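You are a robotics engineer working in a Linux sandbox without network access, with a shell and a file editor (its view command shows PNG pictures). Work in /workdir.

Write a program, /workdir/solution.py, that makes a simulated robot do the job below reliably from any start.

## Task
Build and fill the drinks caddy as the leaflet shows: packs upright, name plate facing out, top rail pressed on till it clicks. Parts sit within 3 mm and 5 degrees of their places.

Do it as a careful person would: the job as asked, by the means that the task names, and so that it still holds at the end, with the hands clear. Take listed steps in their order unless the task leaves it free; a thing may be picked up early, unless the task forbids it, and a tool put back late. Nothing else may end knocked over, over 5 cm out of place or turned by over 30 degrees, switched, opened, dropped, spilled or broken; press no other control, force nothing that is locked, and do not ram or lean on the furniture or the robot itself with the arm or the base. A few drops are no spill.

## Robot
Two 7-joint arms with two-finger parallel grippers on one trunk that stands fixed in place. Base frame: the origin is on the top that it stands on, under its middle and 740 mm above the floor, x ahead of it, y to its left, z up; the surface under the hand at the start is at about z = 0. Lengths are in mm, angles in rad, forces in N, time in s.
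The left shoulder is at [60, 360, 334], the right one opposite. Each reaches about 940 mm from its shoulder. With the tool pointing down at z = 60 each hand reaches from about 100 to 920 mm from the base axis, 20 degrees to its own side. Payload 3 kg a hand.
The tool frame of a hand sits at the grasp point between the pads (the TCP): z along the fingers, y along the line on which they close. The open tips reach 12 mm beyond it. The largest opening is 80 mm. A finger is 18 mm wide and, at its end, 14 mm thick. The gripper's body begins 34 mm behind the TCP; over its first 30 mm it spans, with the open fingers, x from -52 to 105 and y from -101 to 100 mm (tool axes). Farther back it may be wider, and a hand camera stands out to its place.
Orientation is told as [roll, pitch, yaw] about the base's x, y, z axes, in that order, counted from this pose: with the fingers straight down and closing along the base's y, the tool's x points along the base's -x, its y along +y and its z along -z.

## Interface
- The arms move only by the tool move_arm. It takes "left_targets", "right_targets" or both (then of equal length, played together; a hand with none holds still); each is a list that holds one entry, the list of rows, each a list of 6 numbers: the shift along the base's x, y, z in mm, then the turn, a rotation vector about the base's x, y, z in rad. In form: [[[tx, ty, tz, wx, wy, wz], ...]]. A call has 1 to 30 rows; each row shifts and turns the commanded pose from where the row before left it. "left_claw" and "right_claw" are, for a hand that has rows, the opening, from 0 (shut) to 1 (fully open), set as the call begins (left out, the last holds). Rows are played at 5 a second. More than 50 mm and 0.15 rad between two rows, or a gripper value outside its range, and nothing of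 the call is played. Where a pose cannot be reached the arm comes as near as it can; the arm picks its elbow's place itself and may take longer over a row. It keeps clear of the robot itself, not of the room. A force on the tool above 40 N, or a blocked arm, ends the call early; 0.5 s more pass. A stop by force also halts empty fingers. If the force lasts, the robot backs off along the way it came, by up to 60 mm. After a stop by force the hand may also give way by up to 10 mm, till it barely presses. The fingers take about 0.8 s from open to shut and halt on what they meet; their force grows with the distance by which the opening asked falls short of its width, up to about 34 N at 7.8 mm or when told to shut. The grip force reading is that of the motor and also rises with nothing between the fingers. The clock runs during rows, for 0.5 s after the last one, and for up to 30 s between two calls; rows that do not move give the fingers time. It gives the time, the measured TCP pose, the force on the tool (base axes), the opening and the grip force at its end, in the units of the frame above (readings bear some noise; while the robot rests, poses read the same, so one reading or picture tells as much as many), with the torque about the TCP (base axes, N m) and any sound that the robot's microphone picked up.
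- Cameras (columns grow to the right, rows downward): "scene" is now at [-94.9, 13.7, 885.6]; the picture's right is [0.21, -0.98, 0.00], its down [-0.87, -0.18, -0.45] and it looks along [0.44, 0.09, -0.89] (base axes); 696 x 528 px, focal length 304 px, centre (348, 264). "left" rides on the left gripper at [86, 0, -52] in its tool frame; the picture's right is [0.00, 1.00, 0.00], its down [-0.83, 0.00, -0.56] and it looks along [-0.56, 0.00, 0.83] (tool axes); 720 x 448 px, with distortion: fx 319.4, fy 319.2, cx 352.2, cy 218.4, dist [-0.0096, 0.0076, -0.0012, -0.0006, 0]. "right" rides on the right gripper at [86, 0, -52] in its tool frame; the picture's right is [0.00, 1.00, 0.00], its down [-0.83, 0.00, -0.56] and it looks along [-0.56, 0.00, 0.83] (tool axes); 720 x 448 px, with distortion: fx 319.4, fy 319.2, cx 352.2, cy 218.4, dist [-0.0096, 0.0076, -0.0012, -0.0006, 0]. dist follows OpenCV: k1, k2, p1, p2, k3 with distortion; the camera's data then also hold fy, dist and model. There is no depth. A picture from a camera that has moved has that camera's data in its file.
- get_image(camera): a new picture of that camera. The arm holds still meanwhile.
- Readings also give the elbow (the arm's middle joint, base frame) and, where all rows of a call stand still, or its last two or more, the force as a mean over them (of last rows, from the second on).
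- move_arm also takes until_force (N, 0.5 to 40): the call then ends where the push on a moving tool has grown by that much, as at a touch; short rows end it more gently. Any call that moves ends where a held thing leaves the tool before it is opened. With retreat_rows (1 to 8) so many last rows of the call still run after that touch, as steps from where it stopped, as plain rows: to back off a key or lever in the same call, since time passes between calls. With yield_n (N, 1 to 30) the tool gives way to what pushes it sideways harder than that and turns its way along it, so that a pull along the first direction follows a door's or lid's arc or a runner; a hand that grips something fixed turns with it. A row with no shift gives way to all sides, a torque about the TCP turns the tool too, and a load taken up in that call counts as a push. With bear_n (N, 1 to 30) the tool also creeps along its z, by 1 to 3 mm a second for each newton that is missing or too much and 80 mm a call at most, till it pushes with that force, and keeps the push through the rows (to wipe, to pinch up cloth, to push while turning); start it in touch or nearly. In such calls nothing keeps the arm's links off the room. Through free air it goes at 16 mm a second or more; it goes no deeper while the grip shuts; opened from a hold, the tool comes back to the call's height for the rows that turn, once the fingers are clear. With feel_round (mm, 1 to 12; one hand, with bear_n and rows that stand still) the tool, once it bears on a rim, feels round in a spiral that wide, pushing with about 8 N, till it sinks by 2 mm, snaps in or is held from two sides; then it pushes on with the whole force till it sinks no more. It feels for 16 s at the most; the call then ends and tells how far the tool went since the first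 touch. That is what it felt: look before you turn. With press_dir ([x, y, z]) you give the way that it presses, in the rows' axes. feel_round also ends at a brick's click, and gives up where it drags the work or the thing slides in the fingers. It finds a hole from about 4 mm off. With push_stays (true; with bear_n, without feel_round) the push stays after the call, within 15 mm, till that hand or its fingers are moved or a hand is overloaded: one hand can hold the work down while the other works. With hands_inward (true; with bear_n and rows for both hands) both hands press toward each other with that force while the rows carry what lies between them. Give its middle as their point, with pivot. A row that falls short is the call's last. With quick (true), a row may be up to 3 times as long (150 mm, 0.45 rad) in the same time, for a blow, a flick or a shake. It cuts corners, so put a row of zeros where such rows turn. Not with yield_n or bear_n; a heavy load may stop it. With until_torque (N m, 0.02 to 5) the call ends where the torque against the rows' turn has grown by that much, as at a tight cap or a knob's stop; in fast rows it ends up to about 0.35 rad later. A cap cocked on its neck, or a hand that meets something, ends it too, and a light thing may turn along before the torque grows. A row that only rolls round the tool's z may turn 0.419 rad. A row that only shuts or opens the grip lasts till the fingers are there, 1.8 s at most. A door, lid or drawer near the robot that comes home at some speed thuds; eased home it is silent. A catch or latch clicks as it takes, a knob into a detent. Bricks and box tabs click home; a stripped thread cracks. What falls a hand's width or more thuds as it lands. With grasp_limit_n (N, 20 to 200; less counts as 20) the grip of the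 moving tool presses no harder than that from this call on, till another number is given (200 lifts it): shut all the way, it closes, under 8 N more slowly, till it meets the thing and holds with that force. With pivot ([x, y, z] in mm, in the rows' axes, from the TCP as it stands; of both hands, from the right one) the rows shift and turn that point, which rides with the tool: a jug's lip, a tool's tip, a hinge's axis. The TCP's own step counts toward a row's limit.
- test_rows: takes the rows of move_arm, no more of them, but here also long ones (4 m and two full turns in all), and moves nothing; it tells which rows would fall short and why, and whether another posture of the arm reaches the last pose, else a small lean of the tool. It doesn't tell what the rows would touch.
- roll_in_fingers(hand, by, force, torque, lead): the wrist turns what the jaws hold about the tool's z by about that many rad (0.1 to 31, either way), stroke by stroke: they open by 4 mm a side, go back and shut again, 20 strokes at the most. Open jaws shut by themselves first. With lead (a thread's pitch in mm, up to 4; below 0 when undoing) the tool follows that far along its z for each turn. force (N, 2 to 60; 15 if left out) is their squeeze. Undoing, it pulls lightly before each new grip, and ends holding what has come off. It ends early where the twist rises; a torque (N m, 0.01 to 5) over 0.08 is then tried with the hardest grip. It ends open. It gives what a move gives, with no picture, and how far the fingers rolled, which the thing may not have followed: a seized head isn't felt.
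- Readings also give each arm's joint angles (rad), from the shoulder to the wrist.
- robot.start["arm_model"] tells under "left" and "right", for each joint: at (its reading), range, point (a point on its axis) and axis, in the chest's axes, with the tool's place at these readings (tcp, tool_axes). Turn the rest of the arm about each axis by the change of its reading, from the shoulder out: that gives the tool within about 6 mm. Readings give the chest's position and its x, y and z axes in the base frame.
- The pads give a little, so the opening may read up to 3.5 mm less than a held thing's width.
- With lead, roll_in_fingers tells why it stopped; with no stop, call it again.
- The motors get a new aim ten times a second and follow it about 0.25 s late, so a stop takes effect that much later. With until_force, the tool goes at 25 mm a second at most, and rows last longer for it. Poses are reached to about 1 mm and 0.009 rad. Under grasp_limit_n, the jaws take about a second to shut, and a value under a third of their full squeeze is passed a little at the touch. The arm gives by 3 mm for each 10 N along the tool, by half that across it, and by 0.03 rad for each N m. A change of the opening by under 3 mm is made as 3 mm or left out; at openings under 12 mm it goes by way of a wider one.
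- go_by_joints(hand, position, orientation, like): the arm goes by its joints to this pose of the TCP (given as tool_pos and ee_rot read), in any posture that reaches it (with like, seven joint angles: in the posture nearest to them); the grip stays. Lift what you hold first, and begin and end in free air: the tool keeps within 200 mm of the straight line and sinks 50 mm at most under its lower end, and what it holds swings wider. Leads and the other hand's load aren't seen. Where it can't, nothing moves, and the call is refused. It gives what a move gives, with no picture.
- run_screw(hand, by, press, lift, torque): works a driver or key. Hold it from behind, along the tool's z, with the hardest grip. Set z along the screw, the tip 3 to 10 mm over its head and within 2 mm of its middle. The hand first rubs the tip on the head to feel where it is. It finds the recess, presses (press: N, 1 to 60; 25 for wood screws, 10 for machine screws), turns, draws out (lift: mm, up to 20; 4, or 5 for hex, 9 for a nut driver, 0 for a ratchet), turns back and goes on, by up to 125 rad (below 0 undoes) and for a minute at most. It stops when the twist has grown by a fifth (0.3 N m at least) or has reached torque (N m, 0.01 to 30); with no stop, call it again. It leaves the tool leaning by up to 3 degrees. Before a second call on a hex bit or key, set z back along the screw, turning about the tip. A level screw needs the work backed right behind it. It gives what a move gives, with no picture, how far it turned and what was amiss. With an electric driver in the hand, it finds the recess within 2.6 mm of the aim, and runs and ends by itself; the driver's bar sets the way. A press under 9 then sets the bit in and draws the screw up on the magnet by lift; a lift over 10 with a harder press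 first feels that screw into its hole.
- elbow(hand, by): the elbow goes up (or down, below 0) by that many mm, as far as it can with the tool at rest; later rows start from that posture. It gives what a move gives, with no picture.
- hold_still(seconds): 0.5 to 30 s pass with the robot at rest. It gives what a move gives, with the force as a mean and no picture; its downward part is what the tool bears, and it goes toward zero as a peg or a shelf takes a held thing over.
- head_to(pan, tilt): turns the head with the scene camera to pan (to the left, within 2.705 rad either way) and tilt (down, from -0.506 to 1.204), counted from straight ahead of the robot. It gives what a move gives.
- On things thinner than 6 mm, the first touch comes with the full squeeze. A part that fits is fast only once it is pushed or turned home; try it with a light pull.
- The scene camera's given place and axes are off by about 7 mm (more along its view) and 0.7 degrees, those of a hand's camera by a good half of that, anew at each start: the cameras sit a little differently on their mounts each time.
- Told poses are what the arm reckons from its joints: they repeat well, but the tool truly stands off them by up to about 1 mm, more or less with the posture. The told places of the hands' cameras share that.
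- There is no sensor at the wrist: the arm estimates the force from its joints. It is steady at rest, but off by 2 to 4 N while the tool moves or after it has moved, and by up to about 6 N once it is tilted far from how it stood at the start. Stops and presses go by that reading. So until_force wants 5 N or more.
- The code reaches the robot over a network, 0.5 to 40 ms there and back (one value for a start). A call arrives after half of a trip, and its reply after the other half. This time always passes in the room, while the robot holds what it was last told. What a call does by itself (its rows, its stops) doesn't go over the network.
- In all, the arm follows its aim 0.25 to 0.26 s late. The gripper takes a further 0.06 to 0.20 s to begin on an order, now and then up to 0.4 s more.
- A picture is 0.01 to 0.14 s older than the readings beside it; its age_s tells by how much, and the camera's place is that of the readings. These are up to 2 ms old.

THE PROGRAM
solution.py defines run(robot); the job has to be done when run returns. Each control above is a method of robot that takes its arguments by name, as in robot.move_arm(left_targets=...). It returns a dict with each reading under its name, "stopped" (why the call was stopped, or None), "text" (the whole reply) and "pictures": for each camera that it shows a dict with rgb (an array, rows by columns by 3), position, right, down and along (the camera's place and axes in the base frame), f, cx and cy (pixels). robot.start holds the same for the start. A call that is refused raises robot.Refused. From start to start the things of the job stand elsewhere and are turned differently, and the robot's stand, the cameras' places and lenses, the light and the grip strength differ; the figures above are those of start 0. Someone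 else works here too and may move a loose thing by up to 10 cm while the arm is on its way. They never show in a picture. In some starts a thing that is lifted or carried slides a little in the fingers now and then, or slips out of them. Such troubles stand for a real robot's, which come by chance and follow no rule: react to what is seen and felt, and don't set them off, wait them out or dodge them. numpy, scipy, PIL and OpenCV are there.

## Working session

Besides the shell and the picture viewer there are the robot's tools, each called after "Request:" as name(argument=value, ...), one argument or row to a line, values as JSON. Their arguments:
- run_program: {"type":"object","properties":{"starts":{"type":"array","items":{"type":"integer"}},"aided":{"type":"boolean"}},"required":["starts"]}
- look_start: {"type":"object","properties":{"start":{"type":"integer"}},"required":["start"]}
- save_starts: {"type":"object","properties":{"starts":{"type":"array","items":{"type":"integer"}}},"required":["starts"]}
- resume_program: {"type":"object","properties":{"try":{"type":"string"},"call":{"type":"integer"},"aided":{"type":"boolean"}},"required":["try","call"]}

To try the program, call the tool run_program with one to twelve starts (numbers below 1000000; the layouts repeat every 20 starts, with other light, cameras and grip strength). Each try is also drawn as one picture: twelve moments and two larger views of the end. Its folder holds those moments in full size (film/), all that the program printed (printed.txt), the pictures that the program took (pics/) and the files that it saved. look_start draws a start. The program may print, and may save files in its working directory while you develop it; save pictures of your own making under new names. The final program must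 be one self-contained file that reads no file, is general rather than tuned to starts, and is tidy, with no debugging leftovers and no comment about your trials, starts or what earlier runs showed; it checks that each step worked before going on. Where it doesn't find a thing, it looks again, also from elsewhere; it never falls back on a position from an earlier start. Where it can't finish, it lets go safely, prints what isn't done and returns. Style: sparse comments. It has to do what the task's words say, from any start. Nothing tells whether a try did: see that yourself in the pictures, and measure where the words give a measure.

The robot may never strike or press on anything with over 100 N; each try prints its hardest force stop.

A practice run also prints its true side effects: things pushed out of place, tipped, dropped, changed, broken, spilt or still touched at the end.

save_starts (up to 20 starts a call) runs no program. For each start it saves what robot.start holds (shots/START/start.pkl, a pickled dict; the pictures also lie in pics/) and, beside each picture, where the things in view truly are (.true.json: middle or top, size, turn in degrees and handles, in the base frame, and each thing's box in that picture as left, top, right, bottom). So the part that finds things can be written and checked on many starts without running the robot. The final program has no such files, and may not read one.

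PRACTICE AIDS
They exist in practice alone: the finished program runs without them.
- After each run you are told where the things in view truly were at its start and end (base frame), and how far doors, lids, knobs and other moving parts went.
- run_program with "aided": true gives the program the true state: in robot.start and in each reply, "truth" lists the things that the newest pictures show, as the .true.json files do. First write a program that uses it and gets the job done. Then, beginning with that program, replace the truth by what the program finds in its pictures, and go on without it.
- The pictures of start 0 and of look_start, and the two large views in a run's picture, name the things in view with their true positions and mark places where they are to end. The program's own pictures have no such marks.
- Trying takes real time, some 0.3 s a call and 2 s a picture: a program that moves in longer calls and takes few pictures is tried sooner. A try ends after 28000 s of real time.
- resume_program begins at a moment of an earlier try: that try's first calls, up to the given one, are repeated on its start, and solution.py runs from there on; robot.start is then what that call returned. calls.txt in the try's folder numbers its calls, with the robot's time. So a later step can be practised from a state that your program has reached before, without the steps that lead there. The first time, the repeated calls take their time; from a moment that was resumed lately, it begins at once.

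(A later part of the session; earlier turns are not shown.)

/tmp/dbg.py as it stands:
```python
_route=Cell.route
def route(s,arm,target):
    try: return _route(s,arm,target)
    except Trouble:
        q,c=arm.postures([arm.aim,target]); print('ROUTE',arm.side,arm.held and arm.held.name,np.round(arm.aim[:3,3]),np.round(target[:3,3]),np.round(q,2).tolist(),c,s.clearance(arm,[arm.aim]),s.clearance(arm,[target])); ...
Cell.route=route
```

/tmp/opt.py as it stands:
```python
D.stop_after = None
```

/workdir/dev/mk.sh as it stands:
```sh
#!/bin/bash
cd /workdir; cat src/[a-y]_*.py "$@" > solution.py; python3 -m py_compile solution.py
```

Request:
run_program(
  starts=[28],
)

```text
start 28: the program ran to its end; ended at 33 s after 49 calls; force stops 0; side effects: none; picture: runs/016_start28/film.png
truly, at the start (base frame, mm): caddy base middle [258.0, 196.0, 9.0], turned 178.0 degrees; long side middle [233.0, 507.0, 37.0], turned -90.0 degrees; long side middle [298.0, 507.0, 37.0], turned -90.0 degrees; thick middle wall middle [368.0, 508.0, 44.0], turned -90.0 degrees; dark divider middle [226.0, -55.0, 33.0], turned 0.0 degrees; dark divider middle [226.0, -195.0, 33.0], turned 0.0 degrees; dark divider middle [272.0, -55.0, 33.0], turned 0.0 degrees; dark divider middle [272.0, -195.0, 33.0], turned 0.0 degrees; dark divider middle [318.0, -55.0, 33.0], turned 0.0 degrees; name plate middle [318.0, -195.0, 27.0], turned -90.0 degrees; orange drink pack middle [457.0, -92.0, 51.0], turned -123.0 degrees; cocoa drink pack middle [396.0, -165.0, 51.0], turned 37.0 degrees; lemon drink pack middle [446.0, -233.0, 51.0], turned -90.0 degrees; mint drink pack middle [420.0, -23.0, 51.0], turned 106.0 degrees; berry drink pack middle [380.0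, -233.0, 51.0], turned -90.0 degrees; coffee drink pack middle [544.0, -143.0, 23.0], turned 0.0 degrees
truly, at the end (base frame, mm): long side middle [233.0, 507.0, 37.0], turned -90.0 degrees; long side middle [298.0, 507.0, 37.0], turned -90.0 degrees; thick middle wall middle [368.0, 508.0, 44.0], turned -90.0 degrees; dark divider middle [226.0, -55.0, 33.0], turned 0.0 degrees; dark divider middle [226.0, -195.0, 33.0], turned 0.0 degrees; dark divider middle [272.0, -55.0, 33.0], turned 0.0 degrees; dark divider middle [272.0, -195.0, 33.0], turned 0.0 degrees; dark divider middle [318.0, -55.0, 33.0], turned 0.0 degrees; name plate middle [318.0, -195.0, 27.0], turned -90.0 degrees; orange drink pack middle [457.0, -92.0, 51.0], turned -123.0 degrees; cocoa drink pack middle [396.0, -165.0, 51.0], turned 37.0 degrees; lemon drink pack middle [446.0, -233.0, 51.0], turned -90.0 degrees; mint drink pack middle [420.0, -23.0, 51.0], turned 106.0 degrees; berry drink pack middle [380.0, -233.0, 51.0], turned -90.0 degrees; coffee drink pack middle [544.0, -143.0, 23.0], turned 0.0 degrees; chai drink pack middle [380.0, -89.0, 51.0], turned -90.0 degrees
left -23 0.6 [120.  66.  60.] [-0.22  0.52 -0.83] n 4 | every row is in reach
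left -23 0.8 [120.  66.  60.] [-0.28  0.66 -0.7 ] n 6 | every row is in reach
left 23 0 [138.  24.  60.] [ 0.  0. -1.] n 2 | every row is in reach
left 23 -0.2 [138.  24.  60.] [ 0.08 -0.18 -0.98] n 2 | every row is in reach
left 23 0.2 [138.  24.  60.] [-0.08  0.18 -0.98] n 2 | every row is in reach
left 23 0.4 [138.  24.  60.] [-0.15  0.36 -0.92] n 3 | every row is in reach
left 23 0.6 [138.  24.  60.] [-0.22  0.52 -0.83] n 4 | every row is in reach
left 49 0 [148.   0.  60.] [ 0.  0. -1.] n 2 | every row is in reach
left 49 -0.2 [148.   0.  60.] [ 0.08 -0.18 -0.98] n 2 | every row is in reach
left 49 0.2 [148.   0.  60.] [-0.08  0.18 -0.98] n 2 | every row is in reach
left 49 -0.4 [148.   0.  60.] [ 0.15 -0.36 -0.92] n 3 | every row is in reach
left 49 0.4 [148.   0.  60.] [-0.15  0.36 -0.92] n 3 | every row is in reach
right -49 -0.2 [110.  90.  60.] [-0.08  0.18 -0.98] n 3 | every row is in reach
right -49 -0.4 [110.  90.  60.] [-0.15  0.36 -0.92] n 3 | every row is in reach
right -49 -0.6 [110.  90.  60.] [-0.22  0.52 -0.83] n 4 | every row is in reach
right -49 -0.8 [110.  90.  60.] [-0.28  0.66 -0.7 ] n 6 | every row is in reach
right -23 0 [120.  66.  60.] [ 0.  0. -1.] n 2 | every row is in reach
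right -23 -0.4 [120.  66.  60.] [-0.15  0.36 -0.92] n 3 | every row is in reach
right -23 -0.6 [120.  66.  60.] [-0.22  0.52 -0.83] n 4 | every row is in reach
right -23 -0.8 [120.  66.  60.] [-0.28  0.66 -0.7 ] n 6 | every row is in reach
right 23 0 [138.  24.  60.] [ 0.  0. -1.] n 2 | every row is in reach
right 23 0.2 [138.  24.  60.] [ 0.08 -0.18 -0.98] n 2 | every row is in reach
right 23 -0.4 [138.  24.  60.] [-0.15  0.36 -0.92] n 3 | every row is in reach
right 23 -0.6 [138.  24.  60.] [-0.22  0.52 -0.83] n 4 | every row is in reach
right 23 -0.8 [138.  24.  60.] [-0.28  0.66 -0.7 ] n 6 | every row is in reach
right 49 0 [148.   0.  60.] [ 0.  0. -1.] n 2 | every row is in reach
right 49 0.2 [148.   0.  60.] [ 0.08 -0.18 -0.98] n 2 | every row is in reach
right 49 -0.4 [148.   0.  60.] [-0.15  0.36 -0.92] n 3 | every row is in reach
right 49 -0.6 [148.   0.  60.] [-0.22  0.52 -0.83] n 4 | every row is in reach
right 49 -0.8 [148.   0.  60.] [-0.28  0.66 -0.7 ] n 6 | every row is in reach
right [ 93.58293794 -78.75642811 247.57412468]
right [150.95907352 -60.17585531 226.75291569]
left [ 95.00065248  79.09315559 247.23620505]
left [113.93810744  64.75109576 247.23620505]
```

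```bash
cd /workdir && wc -l src/*.py dev/*.py && cat dev/md.sh && cat dev/dbg.py
```

```text
   179 src/a_geom.py
   180 src/b_parts.py
   223 src/c_vision.py
   203 src/d_search.py
   146 src/e_arm.py
   137 src/f_cell.py
   225 src/g_scene.py
   286 src/h_handling.py
   232 src/i_job.py
    40 dev/cal0.py
   162 dev/dbg.py
     5 dev/dry.py
    65 dev/dry0.py
    26 dev/ds.py
    32 dev/dv.py
     4 dev/ed.py
    36 dev/evb.py
    23 dev/evg.py
    15 dev/fake.py
    21 dev/k1.py
    35 dev/kin0.py
    31 dev/m1.py
    41 dev/m2.py
    54 dev/m3.py
    24 dev/m4.py
    33 dev/metro.py
    23 dev/mont.py
    23 dev/mot0.py
    22 dev/mot1.py
    13 dev/om.py
    24 dev/probe.py
    25 dev/run_survey.py
    16 dev/rv.py
     7 dev/t1.py
     3 dev/t2.py
    16 dev/t3.py
    31 dev/t4.py
    47 dev/t5.py
    20 dev/t6.py
    11 dev/t7.py
     9 dev/t8.py
    22 dev/t9.py
    23 dev/vis0.py
  2793 total
#!/bin/bash
# md.sh [stop_after|None] [state.pkl] [extra.py]
cd /workdir
echo "D.stop_after = ${1:-None}" > /tmp/opt.py
if [ -n "$2" ] && [ "$2" != "-" ]; then python3 -c "
import base64,zlib,sys
print('D.state = %r' % base64.b64encode(zlib.compress(open('$2','rb').read())).decode())" >> /tmp/opt.py; fi
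dev/mk.sh dev/dbg.py /tmp/opt.py $3


# ======== debugging wrapper
import json, time, pickle, base64, zlib, traceback, io
np.set_printoptions(precision=2, suppress=True, linewidth=200)
class D:
    calls = 0; t = 0; pics = 0; truth = {}; t0 = time.time(); n = 0; depth = 0; stop_after = None; state = None; overlays = True; troubles = 0; max_troubles = 6
_log = open('log.txt', 'w')
def log(*a):
    print('[%d %.0fs r%.0f]' % (D.calls, D.t, time.time() - D.t0), *a, file=_log, flush=True)
def P(T): return np.r_[T[:3, 3], np.degrees(Rotation.from_matrix(T[:3, :3]).as_euler('xyz'))].round(1) if T is not None else None
def G(A, B):
    g = gap(A, B); return np.r_[g[:3], np.degrees(g[3:])].round(2)
_print = print
def print(*a, **k):
    if 'file' not in k:
        log('PRINT', *a); D.troubles += 1
        if D.troubles > D.max_troubles: D.max_troubles = 1e9; raise RuntimeError('too many troubles')
    _print(*a, **k)
class Spy:
    def __init__(s, r): s._r = r; s.start = r.start; s.Refused = r.Refused
    def __getattr__(s, name):
        f = getattr(s._r, name)
        def g(*a, **k):
            rep = f(*a, **k); D.calls += 1; D.t = rep.get('time_s', D.t)
            if name == 'get_image':
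                D.pics += 1; tr = rep.get('truth')
                if tr: D.truth = tr if isinstance(tr, list) else tr['things']
            else:
                h = 'left' if 'left_targets' in k or k.get('hand') == 'left' else 'right'
                rows = k.get(h + '_targets', [[]])[0]
                extra = [l for l in rep['text'].split('\n') if not l.startswith(('left_', 'right_', 'time_s', 'chest', 'head pan', 'truth', 'stopped in', 'left joints', 'right joints'))]
                log('   ', name, h[0], len(rows), {a: (round(b, 2) if isinstance(b, float) else b) for a, b in k.items() if 'targets' not in a}, 'p', rep[h + '_tool_pos'], 'F', rep[h + '_force'], 'w', rep[h + '_width'], 'gf', rep[h + '_finger_force'], 'STOP %s' % rep['stopped'].replace('the force on the tool changed by as much as was asked', 'touch').split('; the commanded')[0][8:] if rep['stopped'] else '', ' | '.join(extra)[:300])
            return rep
        return g
def _draw(v, items, screens=()):
    sc = 1.5; im = (255 * (v.rgb / 255) ** 0.8).astype(np.uint8); im = cv2.resize(im, None, fx=sc, fy=sc, interpolation=cv2.INTER_CUBIC)
    for shape, T in items:
        E = Edges(v, shape, T, 4, screens)
        if not E.count: continue
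        off, r = E.match(1.5); ed = shape.outline(apply(inv(T), v.camera[:3, 3]))
        for k, o, rr in zip(E.index, off, r):
            uv = (v.project(apply(T, ed[k, :6].reshape(2, 3))) + .5) * sc - .5
            col = (0, 255, 0) if abs(o) < 0.7 and rr > .3 else (255, 255, 0) if abs(o) < 1.5 and rr > .3 else (255, 0, 0)
            m = uv.mean(0); uv = m + (uv - m) * 0.5
            cv2.line(im, tuple((uv[0] * 16).astype(int)), tuple((uv[1] * 16).astype(int)), col, 1, cv2.LINE_AA, 4)
    return np.ascontiguousarray(im[::-1, ::-1])
def overlay(tag, v, items, screens=()):
    if D.overlays: cv2.imwrite('o%03d_%s.jpg' % (getattr(v, 'pic', 0), tag.replace(' ', '')), _draw(v, items, screens)[..., ::-1], [1, 85])
def nearest(thing, T=None):
    T = thing.T if T is None else T
    if not D.truth: return ''
    c = apply(T, (thing.shape.lo + thing.shape.hi) / 2); t = min(D.truth, key=lambda t: norm(c - t['centre']))
    return 'truth %s %s d=%s yaw %s tilt %s' % (t['name'], t['centre'], (c - t['centre']).round(1), t.get('yaw'), t.get('tilt'))
SHAPES = {k: v for k, v in list(globals().items()) if isinstance(v, Shape)}
class Pk(pickle.Pickler):
    def persistent_id(s, o):
        if isinstance(o, Spy): return 'robot'
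        if isinstance(o, Shape):
            for k, v in SHAPES.items():
                if v is o: return k
        if isinstance(o, View): return 'view'
    def reducer_override(s, o):
        if isinstance(o, type) and globals().get(o.__name__) is o and o.__name__ in ('Job', 'Arm', 'Thing', 'Shape', 'Grip'): return eval, (o.__name__,)
        return NotImplemented
class Unpk(pickle.Unpickler):
    def persistent_load(s, k): return s.robot if k == 'robot' else None if k == 'view' else SHAPES[k]
    def find_class(s, m, n): return (lambda name: globals()[name]) if n == 'eval' else super().find_class(m, n)
def dump(o, name):
    b = io.BytesIO(); Pk(b).dump(o); open(name, 'wb').write(b.getvalue())
def wrapm(cls, name):
    def deco(f):
        if hasattr(cls, name):
            orig = getattr(cls, name); setattr(cls, name, lambda s, *a, **k: f(orig, s, *a, **k))
    return deco
@wrapm(Arm, 'rows')
def _(o, s, *a, **k):
    r = o(s, *a, **k); log('      lag', G(s.aim, s.T)); return r
_views = {}
@wrapm(Arm, 'look')
def _(o, s):
    v = o(s); v.pic = D.pics; D.last = v
    _views[v.pic] = dict(side=s.side, mount=s.mount, mount_error=s.mount_error, width=s.width, doubt=s.doubt, held=s.held and s.held.name, grasp=s.grasp, call=D.calls, truth=D.truth,
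        things=[(t.name, [k for k, x in SHAPES.items() if x is t.shape][0], t.T, t.home, t.lost) for t in D.job.things])
    return v
@wrapm(Job, 'spot')
def _(o, s, views, thing, *a, **k):
    before = thing.T; r = o(s, views, thing, *a, **k)
    log('spot', thing.name, 'pic', views[0].pic, r, 'sup %.2f' % support(views, s.looks_of(thing), thing.T, s.screens(thing)), P(thing.T), 'moved', G(before, thing.T), nearest(thing))
    overlay('spot_' + thing.name, views[0], [(s.looks_of(thing), thing.T)], s.screens(thing))
    return r
@wrapm(Job, 'feel_grasp')
def _(o, s, arm, view, *a, **k):
    before = arm.grasp; r = o(s, arm, view, *a, **k); T = view.tool @ inv(arm.grasp)
    log('grasp', arm.held.name, 'pic', view.pic, 'sup %.2f' % r, 'change in tool', G(inv(before), inv(arm.grasp)), 'at', P(T), nearest(arm.held, T))
    overlay('grasp_' + arm.held.name, view, [(arm.held.shape, T)])
    return r
@wrapm(Job, 'take')
def _(o, s, thing, grip, *a, **k):
    log('TAKE', thing.name, grip.arm.side, P(thing.T), 'grasp', P(grip.grasp), 'w', grip.width, 'cost %.1f' % grip.cost, 'goal', P(grip.goal)); r = o(s, thing, grip, *a, **k); log('taken', r); return r
@wrapm(Job, 'let_go')
def _(o, s, arm, *a, **k):
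    if arm.held: log('let go', arm.held.name, 'on base', P(inv(s.base.T) @ arm.T @ inv(arm.grasp)))
    return o(s, arm, *a, **k)
@wrapm(Job, 'align')
def _(o, s, arm, target, *a, **k):
    log('align from', G(arm.T, target)); r = o(s, arm, target, *a, **k); log('align to', G(arm.T, target)); return r
@wrapm(Job, 'creep')
def _(o, s, arm, *a, **k):
    r = o(s, arm, *a, **k); log('crept to', P(inv(s.base.T) @ arm.T @ inv(arm.grasp))); return r
@wrapm(Job, 'check')
def _(o, s, arm, thing, home):
    try: o(s, arm, thing, home)
    finally: log('CHECKED', thing.name, thing.home is not None, nearest(thing)); overlay('check_' + thing.name, D.last, [(thing.shape, thing.T)], s.screens(thing))
@wrapm(Job, 'hand_over')
def _(o, s, giver, *a, **k):
    log('HANDOVER from', giver.side, giver.held.name, P(giver.grasp)); return o(s, giver, *a, **k)
@wrapm(Job, 'close_on')
def _(o, s, thing, grip, away):
    log('close on', thing.name, grip.arm.side, P(thing.T), 'grasp', P(grip.grasp), nearest(thing))
    if away is not EZ: overlay('pass_' + thing.name, D.last, [(thing.shape, thing.T)])
    r = o(s, thing, grip, away); log('closed', r, P(grip.arm.grasp)); return r
@wrapm(Job, 'inspect')
def _(o, s, arm):
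    log('INSPECT', arm.held.name, P(arm.grasp)); r = o(s, arm); log('inspected', P(arm.grasp)); return r
@wrapm(Job, 'feel_in')
def _(o, s, arm, *a):
    r = o(s, arm, *a); log('felt to', P(inv(s.base.T) @ arm.T @ inv(arm.grasp))); return r
@wrapm(Job, 'set_down')
def _(o, s, grip):
    log('SET DOWN', grip.arm.held.name, P(grip.goal)); return o(s, grip)
@wrapm(Job, 'find_again')
def _(o, s, thing):
    log('FIND AGAIN', thing.name, P(thing.T)); o(s, thing); log('found again', P(thing.T), nearest(thing)); overlay('again_' + thing.name, D.last, [(thing.shape, thing.T)], s.screens(thing))
@wrapm(Job, 'go')
def _(o, s, arm, target, *a, **k):
    try: return o(s, arm, target, *a, **k)
    except Trouble: log('go failed', arm.side, P(target), 'at', P(arm.T), 'q', arm.q, 'planned', arm.postures([target])[0][0]); raise
@wrapm(Job, 'survey')
def _(o, s):
    o(s)
    for t in s.things: log('found', t.name, P(t.T))
    for a in s.arms.values(): log('mount', a.side, G(np.eye(4), a.mount_error))
@wrapm(Job, 'easiest')
def _(o, s, *a):
    D.n += 1; dump(s, 'state_%04d.pkl' % D.calls); dump(_views, 'views.pkl')
    if D.stop_after is not None and D.n > D.stop_after: raise Trouble('debug stop')
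    r = o(s, *a); log('=== INSTALL', r[1].name); return r
@wrapm(Job, '__init__')
def _(o, s, robot):
    D.job = s
    if D.state:
        u = Unpk(io.BytesIO(zlib.decompress(base64.b64decode(D.state)))); u.robot = robot; old = u.load(); s.__dict__.update(old.__dict__)
        s.survey = lambda: None; todo = s.todo; s.steps = lambda: todo
        type(s).survey = lambda s: None; type(s).steps = lambda s: todo; del s.survey, s.steps
    else: o(s, robot)
_run = run
def run(robot):
    try: _run(Spy(robot))
    except Exception:
        log(traceback.format_exc()); _print(traceback.format_exc()[-600:])
    dump(_views, 'views.pkl'); log('END')
```

```bash
cd /workdir && cat src/a_geom.py src/b_parts.py src/e_arm.py
```

```text
"""Builds and fills the drinks caddy: name plate, walls, dividers, packs, top rail."""
import copy
import itertools
from collections import namedtuple

import cv2
import numpy as np
from scipy.optimize import linear_sum_assignment
from scipy.sparse.csgraph import dijkstra
from scipy.spatial.transform import Rotation

PI = np.pi
EX, EY, EZ = np.eye(3)
CORNERS = np.array(list(itertools.product((-1.0, 1.0), repeat=3)))
GROW = np.array([[-1.0], [1.0]])


class Trouble(Exception):
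    """A step did not work."""


# ---------------------------------------------------------------- geometry

def rot(vector):
    return cv2.Rodrigues(np.asarray(vector, float))[0]


def rotvec(matrix):
    return Rotation.from_matrix(matrix).as_rotvec()


def pose(p=(0, 0, 0), R=np.eye(3)):
    T = np.eye(4)
    T[:3, :3], T[:3, 3] = R, p
    return T


def flat(x, y, z, yaw=0.0):
    return pose((x, y, z), rot(EZ * yaw))


def inv(T):
    return pose(-T[:3, :3].T @ T[:3, 3], T[:3, :3].T)


def apply(T, points):
    return np.asarray(points) @ T[:3, :3].T + T[:3, 3]


def shifted(T, by):
    return pose(T[:3, 3] + by, T[:3, :3])


def nudged(T, twist):
    """T shifted and turned about its own origin, in outer axes."""
    return pose(T[:3, 3] + twist[:3], rot(twist[3:]) @ T[:3, :3])


def twisted(poses, twists):
    """As nudged, for many twists at once."""
    moved = np.broadcast_to(poses, twists.shape[:-1] + (4, 4)).copy()
    turns = Rotation.from_rotvec(twists[..., 3:].reshape(-1, 3)).as_matrix().reshape(twists.shape[:-1] + (3, 3))
    moved[..., :3, :3], moved[..., :3, 3] = turns @ moved[..., :3, :3], moved[..., :3, 3] + twists[..., :3]
    return moved


def gap(A, B):
    """The twist that takes A to B."""
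    return np.r_[B[:3, 3] - A[:3, 3], rotvec(B[:3, :3] @ A[:3, :3].T)]


def line(A, B, step=45.0, turn=0.13):
    """Evenly spaced poses after A, up to B."""
    twist = gap(A, B)
    count = max(1, int(np.ceil(max(norm(twist[:3]) / step, norm(twist[3:]) / turn))))
    return [nudged(A, twist * (k + 1) / count) for k in range(count)]


def yaw_of(T):
    return np.arctan2(T[1, 0], T[0, 0])


def wrap(angle):
    return (angle + PI) % (2 * PI) - PI


def norm(v):
    return np.linalg.norm(v, axis=-1)


def around(middle, half):
    return middle - half, middle + half


def box(x, y, z):
    return np.array([x, y, z], float).T


def hidden(eye, points, boxes):
    """Whether a box lies between the eye and each point."""
    ray = (points - eye)[:, None, :]
    ray = np.where(np.abs(ray) < 1e-9, 1e-9, ray)
    a, b = (boxes[:, 0] - eye) / ray, (boxes[:, 1] - eye) / ray
    enter, leave = np.minimum(a, b).max(-1), np.maximum(a, b).min(-1)
    return ((enter < leave) & (leave > 0) & (enter < 1)).any(-1)


def solids(boxes, poses):
    """The boxes at each pose, as rows of middle, half sizes and axes."""
    poses = np.reshape(poses, (-1, 4, 4))
    middle = boxes.mean(1) @ poses[:, :3, :3].transpose(0, 2, 1) + poses[:, None, :3, 3]
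    half = np.tile((boxes[:, 1] - boxes[:, 0]) / 2, (len(poses), 1))
    return np.c_[middle.reshape(-1, 3), half, np.repeat(poses[:, :3, :3].reshape(-1, 9), len(boxes), 0)]


def separations(first, second, cap):
    """For each solid of the first set, its least gap to the second (below 0: overlap), or cap if that is less."""
    axes = second[:, 6:].reshape(-1, 3, 3)
    local = np.einsum("abi,bij->abj", first[:, None, :3] - second[:, :3], axes)
    i, j = np.nonzero((np.abs(local) - second[:, 3:6]).max(-1) - norm(first[:, None, 3:6]) < cap)
    a, b = first[i], second[j]
    back = a[:, 6:].reshape(-1, 3, 3).transpose(0, 2, 1)
    C = back @ axes[j]
    t = back @ (b[:, :3] - a[:, :3])[..., None]
    A, ha, hb = np.abs(C), a[:, 3:6, None], b[:, None, 3:6]
    p, q = [1, 2, 0], [2, 0, 1]
    faces = np.maximum(np.abs(t[..., 0]) - ha[..., 0] - (A * hb).sum(2),
                       np.abs((C * t).sum(1)) - hb[:, 0] - (A * ha).sum(1))
    crossed = (np.abs(t[:, q] * C[:, p] - t[:, p] * C[:, q]) - ha[:, p] * A[:, q] - ha[:, q] * A[:, p]
               - hb[..., p] * A[..., q] - hb[..., q] * A[..., p])
    crossed = np.where(A < 0.999, crossed / np.sqrt(np.maximum(1 - C ** 2, 1e-6)), -np.inf)
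    least = np.full(len(first), float(cap))
    np.minimum.at(least, i, np.maximum(faces.max(1), crossed.max((1, 2))))
    return least


def separation(first, second, cap=60.0):
    return separations(first, second, cap).min()


class Shape:
    """Solid boxes and the edges that show in a picture, in a part's own axes."""

    def __init__(self, boxes):
        self.boxes = np.array(boxes, float)
        self.lo, self.hi = self.boxes[:, 0].min(0), self.boxes[:, 1].max(0)
        self.edges, self.posts = np.zeros((0, 13)), []

    def edge(self, a, b, face, other, bright=0):
        """An edge between two faces; bright is 1 where `face` is the brighter side, -1 where darker."""
        a, b = np.array(a, float), np.array(b, float)
        cuts = np.linspace(a, b, int(np.ceil(norm(b - a) / 12)) + 1)
        rows = [np.r_[p, q, face, other, bright] for p, q in zip(cuts, cuts[1:])]
        self.edges = np.vstack([self.edges, rows])

    def rim(self, x, y, z, up=1, hole=False, bright=0, trim=0.8):
        """The four edges round a level rectangle."""
        out = -1 if hole else 1
        for i, s in enumerate((-out, out)):
            self.edge((x[0] + trim, y[i], z), (x[1] - trim, y[i], z), up * EZ, s * EY, bright)
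            self.edge((x[i], y[0] + trim, z), (x[i], y[1] - trim, z), up * EZ, s * EX, bright)

    def uprights(self, x, y, z, notch=False):
        for (i, sx), (j, sy) in itertools.product(enumerate((-1, 1)), repeat=2):
            self.edge((x[i], y[j], z[0]), (x[i], y[j], z[1]), sy * EY, (-sx if notch else sx) * EX)

    def outline(self, eye):
        """The edges, and the flanks of the dark round posts as seen from eye."""
        rows = [self.edges]
        for x, radius, z0, z1 in self.posts:
            toward = np.r_[eye[0] - x, eye[1], 0]
            near = min(radius / norm(toward), 0.9)
            toward /= norm(toward)
            cuts = np.linspace(z0, z1, int((z1 - z0) / 12) + 2)
            for side in (-1, 1):
                out = toward * near + side * np.cross(EZ, toward) * np.sqrt(1 - near ** 2)
                p = x * EX + radius * out
                rows.append([np.r_[p + a * EZ, p + b * EZ, toward, out, -1] for a, b in zip(cuts, cuts[1:])])
        return np.vstack(rows)


# ---------------------------------------------------------------- parts (mm; x along the part, z up from its foot)

TRAY_TOP, BASE_TOP, GROOVE_FLOOR, WALL_TOP = 10.0, 18.0, 10.0, 64.0
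FLOORS = (0, TRAY_TOP, BASE_TOP)
SIDE_Y, PLATE_Y, ROW_Y = 41.0, -61.0, 23.0
NOTCH_X = (-112.0, -56.0, 0.0, 56.0, 112.0)
CELL_X = (-84.0, -28.0, 28.0, 84.0)
PEG_X, PEG_HEIGHT, NOTCH_DEPTH, NOTCH_HALF, BEVEL = 84.0, 14.0, 23.2, 3.6, 1.5
BACK_ROW = ("berry", "coffee", "chai", "malt")
FRONT_ROW = ("orange", "cocoa", "lemon", "mint")
TINTS = {"berry": (0.34, 0.26), "coffee": (0.10, -0.17), "chai": (0.81, -0.23), "malt": (-0.20, 0.25),
         "orange": (0.49, -0.87), "cocoa": (0.41, -0.37), "lemon": (0.17, -1.14), "mint": (-0.29, -0.47)}


def slot_shape():
    shape = Shape([box((-138, 138), (-70, 70), (0, BASE_TOP))])
    shape.rim(around(0, 45.5), around(PLATE_Y, 2.65), BASE_TOP, hole=True, bright=1)
    return shape


def base_shape():
    shape = slot_shape()
    shape.rim((-138, 138), (-70, 70), BASE_TOP)
    for y, half in ((-SIDE_Y, 3.75), (0, 8.75), (SIDE_Y, 3.75)):
        shape.rim(around(0, 127.75), around(y, half), BASE_TOP, hole=True, bright=1)
    return shape


def leaflet_shape():
    shape = Shape([box((-210, 210), (0, 4), (0, 297))])
    for side in (-1, 1):
        shape.edge((210 * side, 0, 3), (210 * side, 0, 294), -EY, side * EX, bright=1)
    shape.edge((-208, 0, 297), (208, 0, 297), -EY, EZ, bright=1)
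    shape.edge((-208, 0, 0), (208, 0, 0), -EY, -EZ)
    return shape


def block_shape(length, thickness, height):
    x, y = around(0, length / 2), around(0, thickness / 2)
    shape = Shape([box(x, y, (0, height))])
    shape.rim(x, y, height)
    shape.rim(x, y, 0, up=-1)
    shape.uprights(x, y, (1, height - 1))
    return shape


def wall_shape(thickness, pegs=()):
    y, top = around(0, thickness / 2), WALL_TOP - GROOVE_FLOOR
    floor = top - NOTCH_DEPTH
    ends = [-127] + [x + s * NOTCH_HALF for x in NOTCH_X for s in (-1, 1)] + [127]
    teeth = list(zip(ends[::2], ends[1::2]))
    shape = Shape([box((-127, 127), y, (0, floor))] + [box(x, y, (floor, top)) for x in teeth]
                  + [box(around(x, 4), (-4, 4), (top, top + PEG_HEIGHT)) for x in pegs])
    for x in teeth:
        shape.rim(np.where(np.abs(x) < 127, x + np.array([BEVEL, -BEVEL]), x), y, top)
    for x in NOTCH_X:
        for s in (-1, 1):
            lip = x + s * NOTCH_HALF
            shape.edge((lip, y[0] + 0.8, top - BEVEL), (lip, y[1] - 0.8, top - BEVEL), (EZ - s * EX) / np.sqrt(2), -s * EX)
        shape.uprights(around(x, NOTCH_HALF), y, (floor + 1, top - 2), notch=True)
        for side in y:
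            shape.edge((x - 3, side, floor), (x + 3, side, floor), EZ, np.sign(side) * EY)
    shape.uprights((-127, 127), y, (9, top - 2))
    shape.posts = [(x, 3.95, top + 2, top + PEG_HEIGHT - 2) for x in pegs]
    return shape


def divider_shape():
    y, top = (-3, 3), WALL_TOP - BASE_TOP
    notches = [around(-SIDE_Y, NOTCH_HALF), around(0, 5 + NOTCH_HALF), around(SIDE_Y, NOTCH_HALF)]
    ends = [-53, *np.ravel(notches), 53]
    shape = Shape([box((-53, 53), y, (NOTCH_DEPTH, top))]
                  + [box(x, y, (0, NOTCH_DEPTH)) for x in zip(ends[::2], ends[1::2])])
    bevelled = around(0, 52.85), around(0, 2.85)
    shape.rim(*bevelled, top - 0.15)
    shape.uprights(*bevelled, (1, top - 1))
    for side in (-1, 1):
        shape.edge((52.85 * side, -2.2, 0.15), (52.85 * side, 2.2, 0.15), side * EX, -EZ)
    for x in notches:
        shape.uprights(x, y, (10, NOTCH_DEPTH - 1), notch=True)
        for side in y:
            shape.edge((x[0] + 1, side, NOTCH_DEPTH), (x[1] - 1, side, NOTCH_DEPTH), -EZ, np.sign(side) * EY)
    return shape


def rail_shape():
    x, y, z = around(0, 93.4), around(0, 7.6), (58.0, 72.4)
    shape = Shape([box(x, y, z)] + [box(around(s * PEG_X, 6), (-6, 6), (0, z[0])) for s in (-1, 1)])
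    shape.rim(x, y, z[1], trim=2)
    shape.rim(x, y, z[0], up=-1, trim=2)
    shape.uprights(x, y, (z[0] + 2, z[1] - 2))
    for s in (-1, 1):
        shape.posts.append((s * PEG_X, 7.9, 3, z[0] - 3))
        for angle in np.arange(8) * PI / 4:
            out = rot(EZ * angle) @ EX
            middle, half = s * PEG_X * EX + 7.7 * out, 2.2 * np.cross(EZ, out)
            shape.edge(middle - half, middle + half, -EZ, out)
    return shape


def built_shape(parts):
    """The base with the edges of the given (shape, pose) parts added, and without the rims that they fill."""
    built = Shape(BASE.boxes)
    built.edges = BASE.edges
    for shape, T in parts:
        local = apply(inv(T), (built.edges[:, :3] + built.edges[:, 3:6]) / 2)
        covered = ((local > shape.lo - 1.5) & (local < shape.hi + 1.5)).all(1) & (built.edges[:, 12] > 0)
        e = shape.edges
        added = np.c_[apply(T, e[:, :3]), apply(T, e[:, 3:6]), e[:, 6:9] @ T[:3, :3].T, e[:, 9:12] @ T[:3, :3].T, e[:, 12]]
        built.edges = np.vstack([built.edges[~covered], added])
    return built


BASE, SIDE, MIDDLE = base_shape(), wall_shape(6), wall_shape(16, (-PEG_X, PEG_X))
DIVIDER, RAIL = divider_shape(), rail_shape()
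PLATE, PACK, SLOT, LEAFLET = block_shape(90, 4.2, 34), block_shape(46, 26, 82), slot_shape(), leaflet_shape()
TRAY = Shape([box((-141, 141), (-141, 141), (0, TRAY_TOP))])
RESTS = (np.eye(3), rot(EX * PI / 2), rot(EY * PI / 2))
ABOUT_FACE, HEAD_DOWN = flat(0, 0, 0, PI), pose((0, 0, 82), rot(EY * PI))
LEAFLET_LEAN, LEAFLET_X = np.radians(30), 492.0

# The hand in the tool's axes: palm, body, camera, the box opposite it, wrist.
HAND = np.array([box((-20, 20), (-101, 101), (-58, -34)), box((-31, 31), (-103, 103), (-105, -58)),
                 box((20, 106), (-18, 18), (-95, -36)), box((-53, -20), (-20, 20), (-90, -34)),
                 box((-52, 52), (-52, 52), (-165, -105)), box((-70, 70), (-70, 70), (-290, -165))])

# The room: table, back wall, shelf, the robot's camera mast with its foot, and its two round columns.
ROOM = np.array([box((-200, 900), (-1200, 1200), (-100, 0)), box((728, 900), (-1200, 1200), (0, 900)),
                 box((425, 900), (-1200, 1200), (640, 900)),
                 box((-120, 25), (-25, 25), (0, 900)), box((-120, 78), (-30, 30), (0, 120)), box((-60, 60), (-55, 55), (0, 60)),
                 *(box((-100, x), around(y, half), (0, 400)) for y in (-360, 360) for x, half in ((135, 35), (120, 62), (98, 80)))])


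def finger_boxes(width):
    """Both fingers in the tool's axes, as stacked boxes."""
    steps = ((12, 2, 0, 15), (2, -7, 0, 18), (-7, -20, 7, 23), (-20, -40, 10, 27))
    return np.array([box((-10, 10), sorted((s * (width / 2 + inner), s * (width / 2 + outer))), (z1, z0))
                     for s in (-1, 1) for z0, z1, inner, outer in steps])


def pads_shape(width):
    """The edges of the dark pads that the hand's camera sees, in the tool's axes."""
    shape, w = Shape([box((0, 1), (0, 1), (-200, -199))]), width / 2
    for s in (-1, 1):
        shape.edge((8.25, s * (w + 1), 9.2), (8.25, s * (w + 7), 9.2), EX, EZ, -1)
        shape.edge((-8.25, s * (w + 1), -6.4), (-8.25, s * (w + 6), -6.4), -EZ, -EX, -1)
        shape.edge((8.25, s * (w + 9.45), -4.5), (8.25, s * (w + 9.45), 7), EX, s * EY, -1)
        shape.edge((6, s * (w + 7.93), -6.4), (-6, s * (w + 7.93), -6.4), -EZ, s * EY, -1)
    return shape


def hand(poses, width):
    return solids(np.vstack([HAND, finger_boxes(width)]), poses)


def levelled(shape, T):
    """T laid exactly on the floor that it nearly rests on, if there is one."""
    k = np.abs(T[2, :3]).argmax()
    tilt = np.cross(T[:3, k] * np.sign(T[2, k]), EZ)
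    middle = (shape.lo + shape.hi) / 2
    level = nudged(T @ pose(middle), np.r_[0, 0, 0, tilt]) @ pose(-middle)
    lift = min(np.array(FLOORS) - apply(level, [shape.lo, shape.hi])[:, 2].min(), key=abs)
    return shifted(level, EZ * lift) if abs(lift) < 2.5 and norm(tilt) < 0.03 else T


class Thing:
    def __init__(self, name, shape, T):
        self.name, self.shape, self.T = name, shape, T
        self.home, self.lost, self.missed = None, False, []

    @property
    def middle(self):
        return apply(self.T, (self.shape.lo + self.shape.hi) / 2)

    @property
    def boxes(self):
        """The room that it claims. A pack in its cell yields a little to a finger's back."""
        return self.shape.boxes - GROW * EY * 4.2 * (self.shape is PACK and self.home is not None)


# ---------------------------------------------------------------- arms

DOWN = np.diag([-1.0, 1.0, -1.0])
STILL = [0.0] * 6


def pointing(yaw, tilt=0.0):
    """Tool axes; a tilt above 0 leans the wrist away from the camera's side."""
    return rot(EZ * yaw) @ rot(EY * tilt) @ DOWN


class Arm:
    def __init__(self, robot, side):
        self.robot, self.side = robot, side
        start, model = robot.start, robot.start["arm_model"][side]
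        chest = pose(start["chest position"], np.array(start["chest axes"]).T)
        self.zero, self.limits = np.array(model["at"]), np.array(model["range"])
        self.points, self.axes = apply(chest, model["point"]), np.array(model["axis"]) @ chest[:3, :3].T
        self.axes /= norm(self.axes)[:, None]
        self.zero_tool = chest @ pose(model["tcp"], np.array(model["tool_axes"]).T)
        self.shoulder = self.points[0]
        self.limits[3, 1] += 0.15  # The robot folds closer than the upright elbow allows by leaning it.
        self.clicks, self.pads = 0, np.eye(4)
        self.read(start)
        self.aim, self.opening = self.T, self.width
        self.mount = inv(self.T) @ camera_pose(start["pictures"][side])
        self.mount_error, self.doubt = np.eye(4), 6.0
        self.held = self.grasp = self.span = None

    def read(self, reply):
        side = self.side
        axes = Rotation.from_euler("xyz", reply[side + "_ee_rot"]).as_matrix() @ DOWN
        self.T = pose(reply[side + "_tool_pos"], axes) @ self.pads
        self.q, self.width = np.array(reply[side + "_joint angles"]), reply[side + "_width"]
        self.force, self.stopped, self.text = np.array(reply[side + "_force"]), reply["stopped"], reply["text"]
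        self.clicks += "click" in self.text

    def recentre(self, offset):
        """Moves the tool frame to where the pads truly are."""
        step = pose(offset)
        self.pads, self.T, self.aim, self.mount = self.pads @ step, self.T @ step, self.aim @ step, inv(step) @ self.mount

    def forward(self, q):
        """Tool poses, and each joint's point and axis, for rows of joint angles."""
        R, t = np.tile(np.eye(3), (len(q), 1, 1)), np.zeros((len(q), 3))
        points, axes = np.empty((2, len(q), 7, 3))
        for i in range(7):
            points[:, i], axes[:, i] = R @ self.points[i] + t, R @ self.axes[i]
            R = R @ Rotation.from_rotvec(np.outer(q[:, i] - self.zero[i], self.axes[i])).as_matrix()
            t = points[:, i] - R @ self.points[i]
        T = np.tile(np.eye(4), (len(q), 1, 1))
        T[:, :3, :3], T[:, :3, 3] = R, t
        return T @ self.zero_tool, points, axes

    def postures(self, targets):
        """Joint angles with the elbow straight up for each tool pose, and how awkward each is (over 10: out of reach)."""
        targets = np.reshape(targets, (-1, 4, 4))
        wrist = targets[:, :3, 3] - 210 * targets[:, :3, 2] - self.shoulder
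        q = np.tile([0.0, 0.35, 0.0, 2.0, 0.0, 0.8, 0.0], (len(targets), 1))
        q[:, 0] = np.arctan2(wrist[:, 1], wrist[:, 0]) * self.axes[0, 2]
        turn = self.forward(q)[0][:, :3, :3].transpose(0, 2, 1) @ targets[:, :3, :3]
        q[:, 6] = np.arctan2(turn[:, 1, 0] - turn[:, 0, 1], turn[:, 0, 0] + turn[:, 1, 1])
        q[:, 6] *= np.sign(self.axes[6] @ self.zero_tool[:3, 2])
        for _ in range(25):
            T, points, axes = self.forward(q)
            error = np.c_[(targets[:, :3, 3] - T[:, :3, 3]) / 300,
                          rotvec(targets[:, :3, :3] @ T[:, :3, :3].transpose(0, 2, 1))]
            J = np.concatenate([np.cross(axes, T[:, None, :3, 3] - points) / 300, axes], 2)
            J[:, 2] = 0
            step = (J @ np.linalg.solve(J.transpose(0, 2, 1) @ J + 1e-3 * np.eye(6), error[..., None]))[..., 0]
            q += step / np.maximum(1, np.abs(step).max(1, keepdims=True) / 0.35)
            if np.abs(step).max() < 1e-5:
                break
        middle = self.limits.mean(1)
        q = middle + wrap(q - middle)
        wrists = np.stack([wrist + self.shoulder, points[:, 4]], 1)
        apart = norm(wrists[..., :2] - self.shoulder[:2] * (1, -1)).min(1)
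        slack = np.c_[q - self.limits[:, 0], self.limits[:, 1] - q, (q[:, 3] - 0.55) / 2, (apart - 285) / 200,
                      norm(np.cross(axes[:, 4], axes[:, 6])) - 0.05]
        cost = (np.maximum(1 - slack / 0.35, 0) ** 2).sum(1) * 3 + 0.2 * q[:, 4] ** 2
        return q, np.where((slack.min(1) < 0.05) | (norm(error) > 2e-3), 100, cost)

    def rows(self, rows, opening=None, **options):
        """Plays rows of shifts and turns; tells whether something stopped them."""
        if opening is not None:
            self.opening = min(opening, 80)
            options[self.side + "_claw"] = float(self.opening / 80)
        for first in range(0, len(rows), 30):
            path = list(itertools.accumulate(np.array(rows[first:first + 30]), nudged, initial=self.aim))
            told = np.array(path) @ inv(self.pads)
            steps = [gap(a, b).round(6).tolist() for a, b in zip(told, told[1:])]
            self.read(self.robot.move_arm(**{self.side + "_targets": [steps]}, **options))
            self.aim = path[-1]
            if self.stopped or "out of reach" in self.text:
                self.aim, self.stopped = self.T, self.stopped or "out of reach"
            elif norm(gap(path[0], self.aim)[:3]) > 60 and norm(self.force) < 8:
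                # A stop leaves the commanded pose in doubt; long free moves show where it is.
                self.aim = nudged(self.aim, 0.4 * gap(self.aim, self.T))
            if self.held and self.width < self.span - min(4, 0.7 * self.span):
                thing, self.held = self.held, None
                thing.T, thing.lost = self.T @ inv(self.grasp), True
                raise Trouble("it slipped out of the fingers")
            if self.stopped:
                return True
        return False

    def follow(self, poses, opening=None, rest=0, **options):
        rows = [gap(a, b) for a, b in zip([self.aim, *poses], poses)]
        return self.rows(rows + [STILL] * rest, opening, **options)

    def shift(self, by, step=45.0, opening=None, rest=0, **options):
        return self.follow(line(self.aim, shifted(self.aim, by), step), opening, rest, **options)

    def bulk(self, poses):
        """The solids of the hand, as it is and as it is told to open, and of its load at these tool poses."""
        load = [solids(self.held.shape.boxes, np.array(poses) @ inv(self.grasp))] if self.held else []
        return [hand(poses, self.width), hand(poses, self.opening), *load]

    def arrived(self, T):
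        error = gap(self.T, T)
        return norm(error[:3]) < 5 and norm(error[3:]) < 0.04

    def sweep(self, q, poses):
        """Rows' poses from one pose to another, along the path that turning the joints evenly gives."""
        def reached(shares):
            return self.forward(q[0] + np.outer(shares, q[1] - q[0]))[0]

        shares = np.linspace(0, 1, 41)
        dense = reached(shares)
        steps = np.maximum(norm(np.diff(dense[:, :3, 3], axis=0)) / 44,
                           norm(rotvec(dense[1:, :3, :3] @ dense[:-1, :3, :3].transpose(0, 2, 1))) / 0.135)
        length = np.r_[0, np.cumsum(steps)]
        shares = np.r_[np.interp(np.linspace(0, length[-1], int(length[-1]) + 2)[1:-1], length, shares), 1]
        before, after = gap(dense[0], poses[0]), gap(dense[-1], poses[1])
        path = [nudged(T, before + s * (after - before)) for T, s in zip(reached(shares), shares)]
        return [T for a, b in zip([poses[0], *path], path) for T in line(a, b, 49, 0.148)]

    def viewpoint(self, at, distance, yaw, tilt):
        """The tool pose that aims the camera at a point."""
        R = pointing(yaw, tilt)
        return pose(np.asarray(at, float) - R @ (distance * self.mount[:3, 2] + self.mount[:3, 3]), R)

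    def look(self):
        return View(self.robot.get_image(camera=self.side)["pictures"][self.side], self)
```

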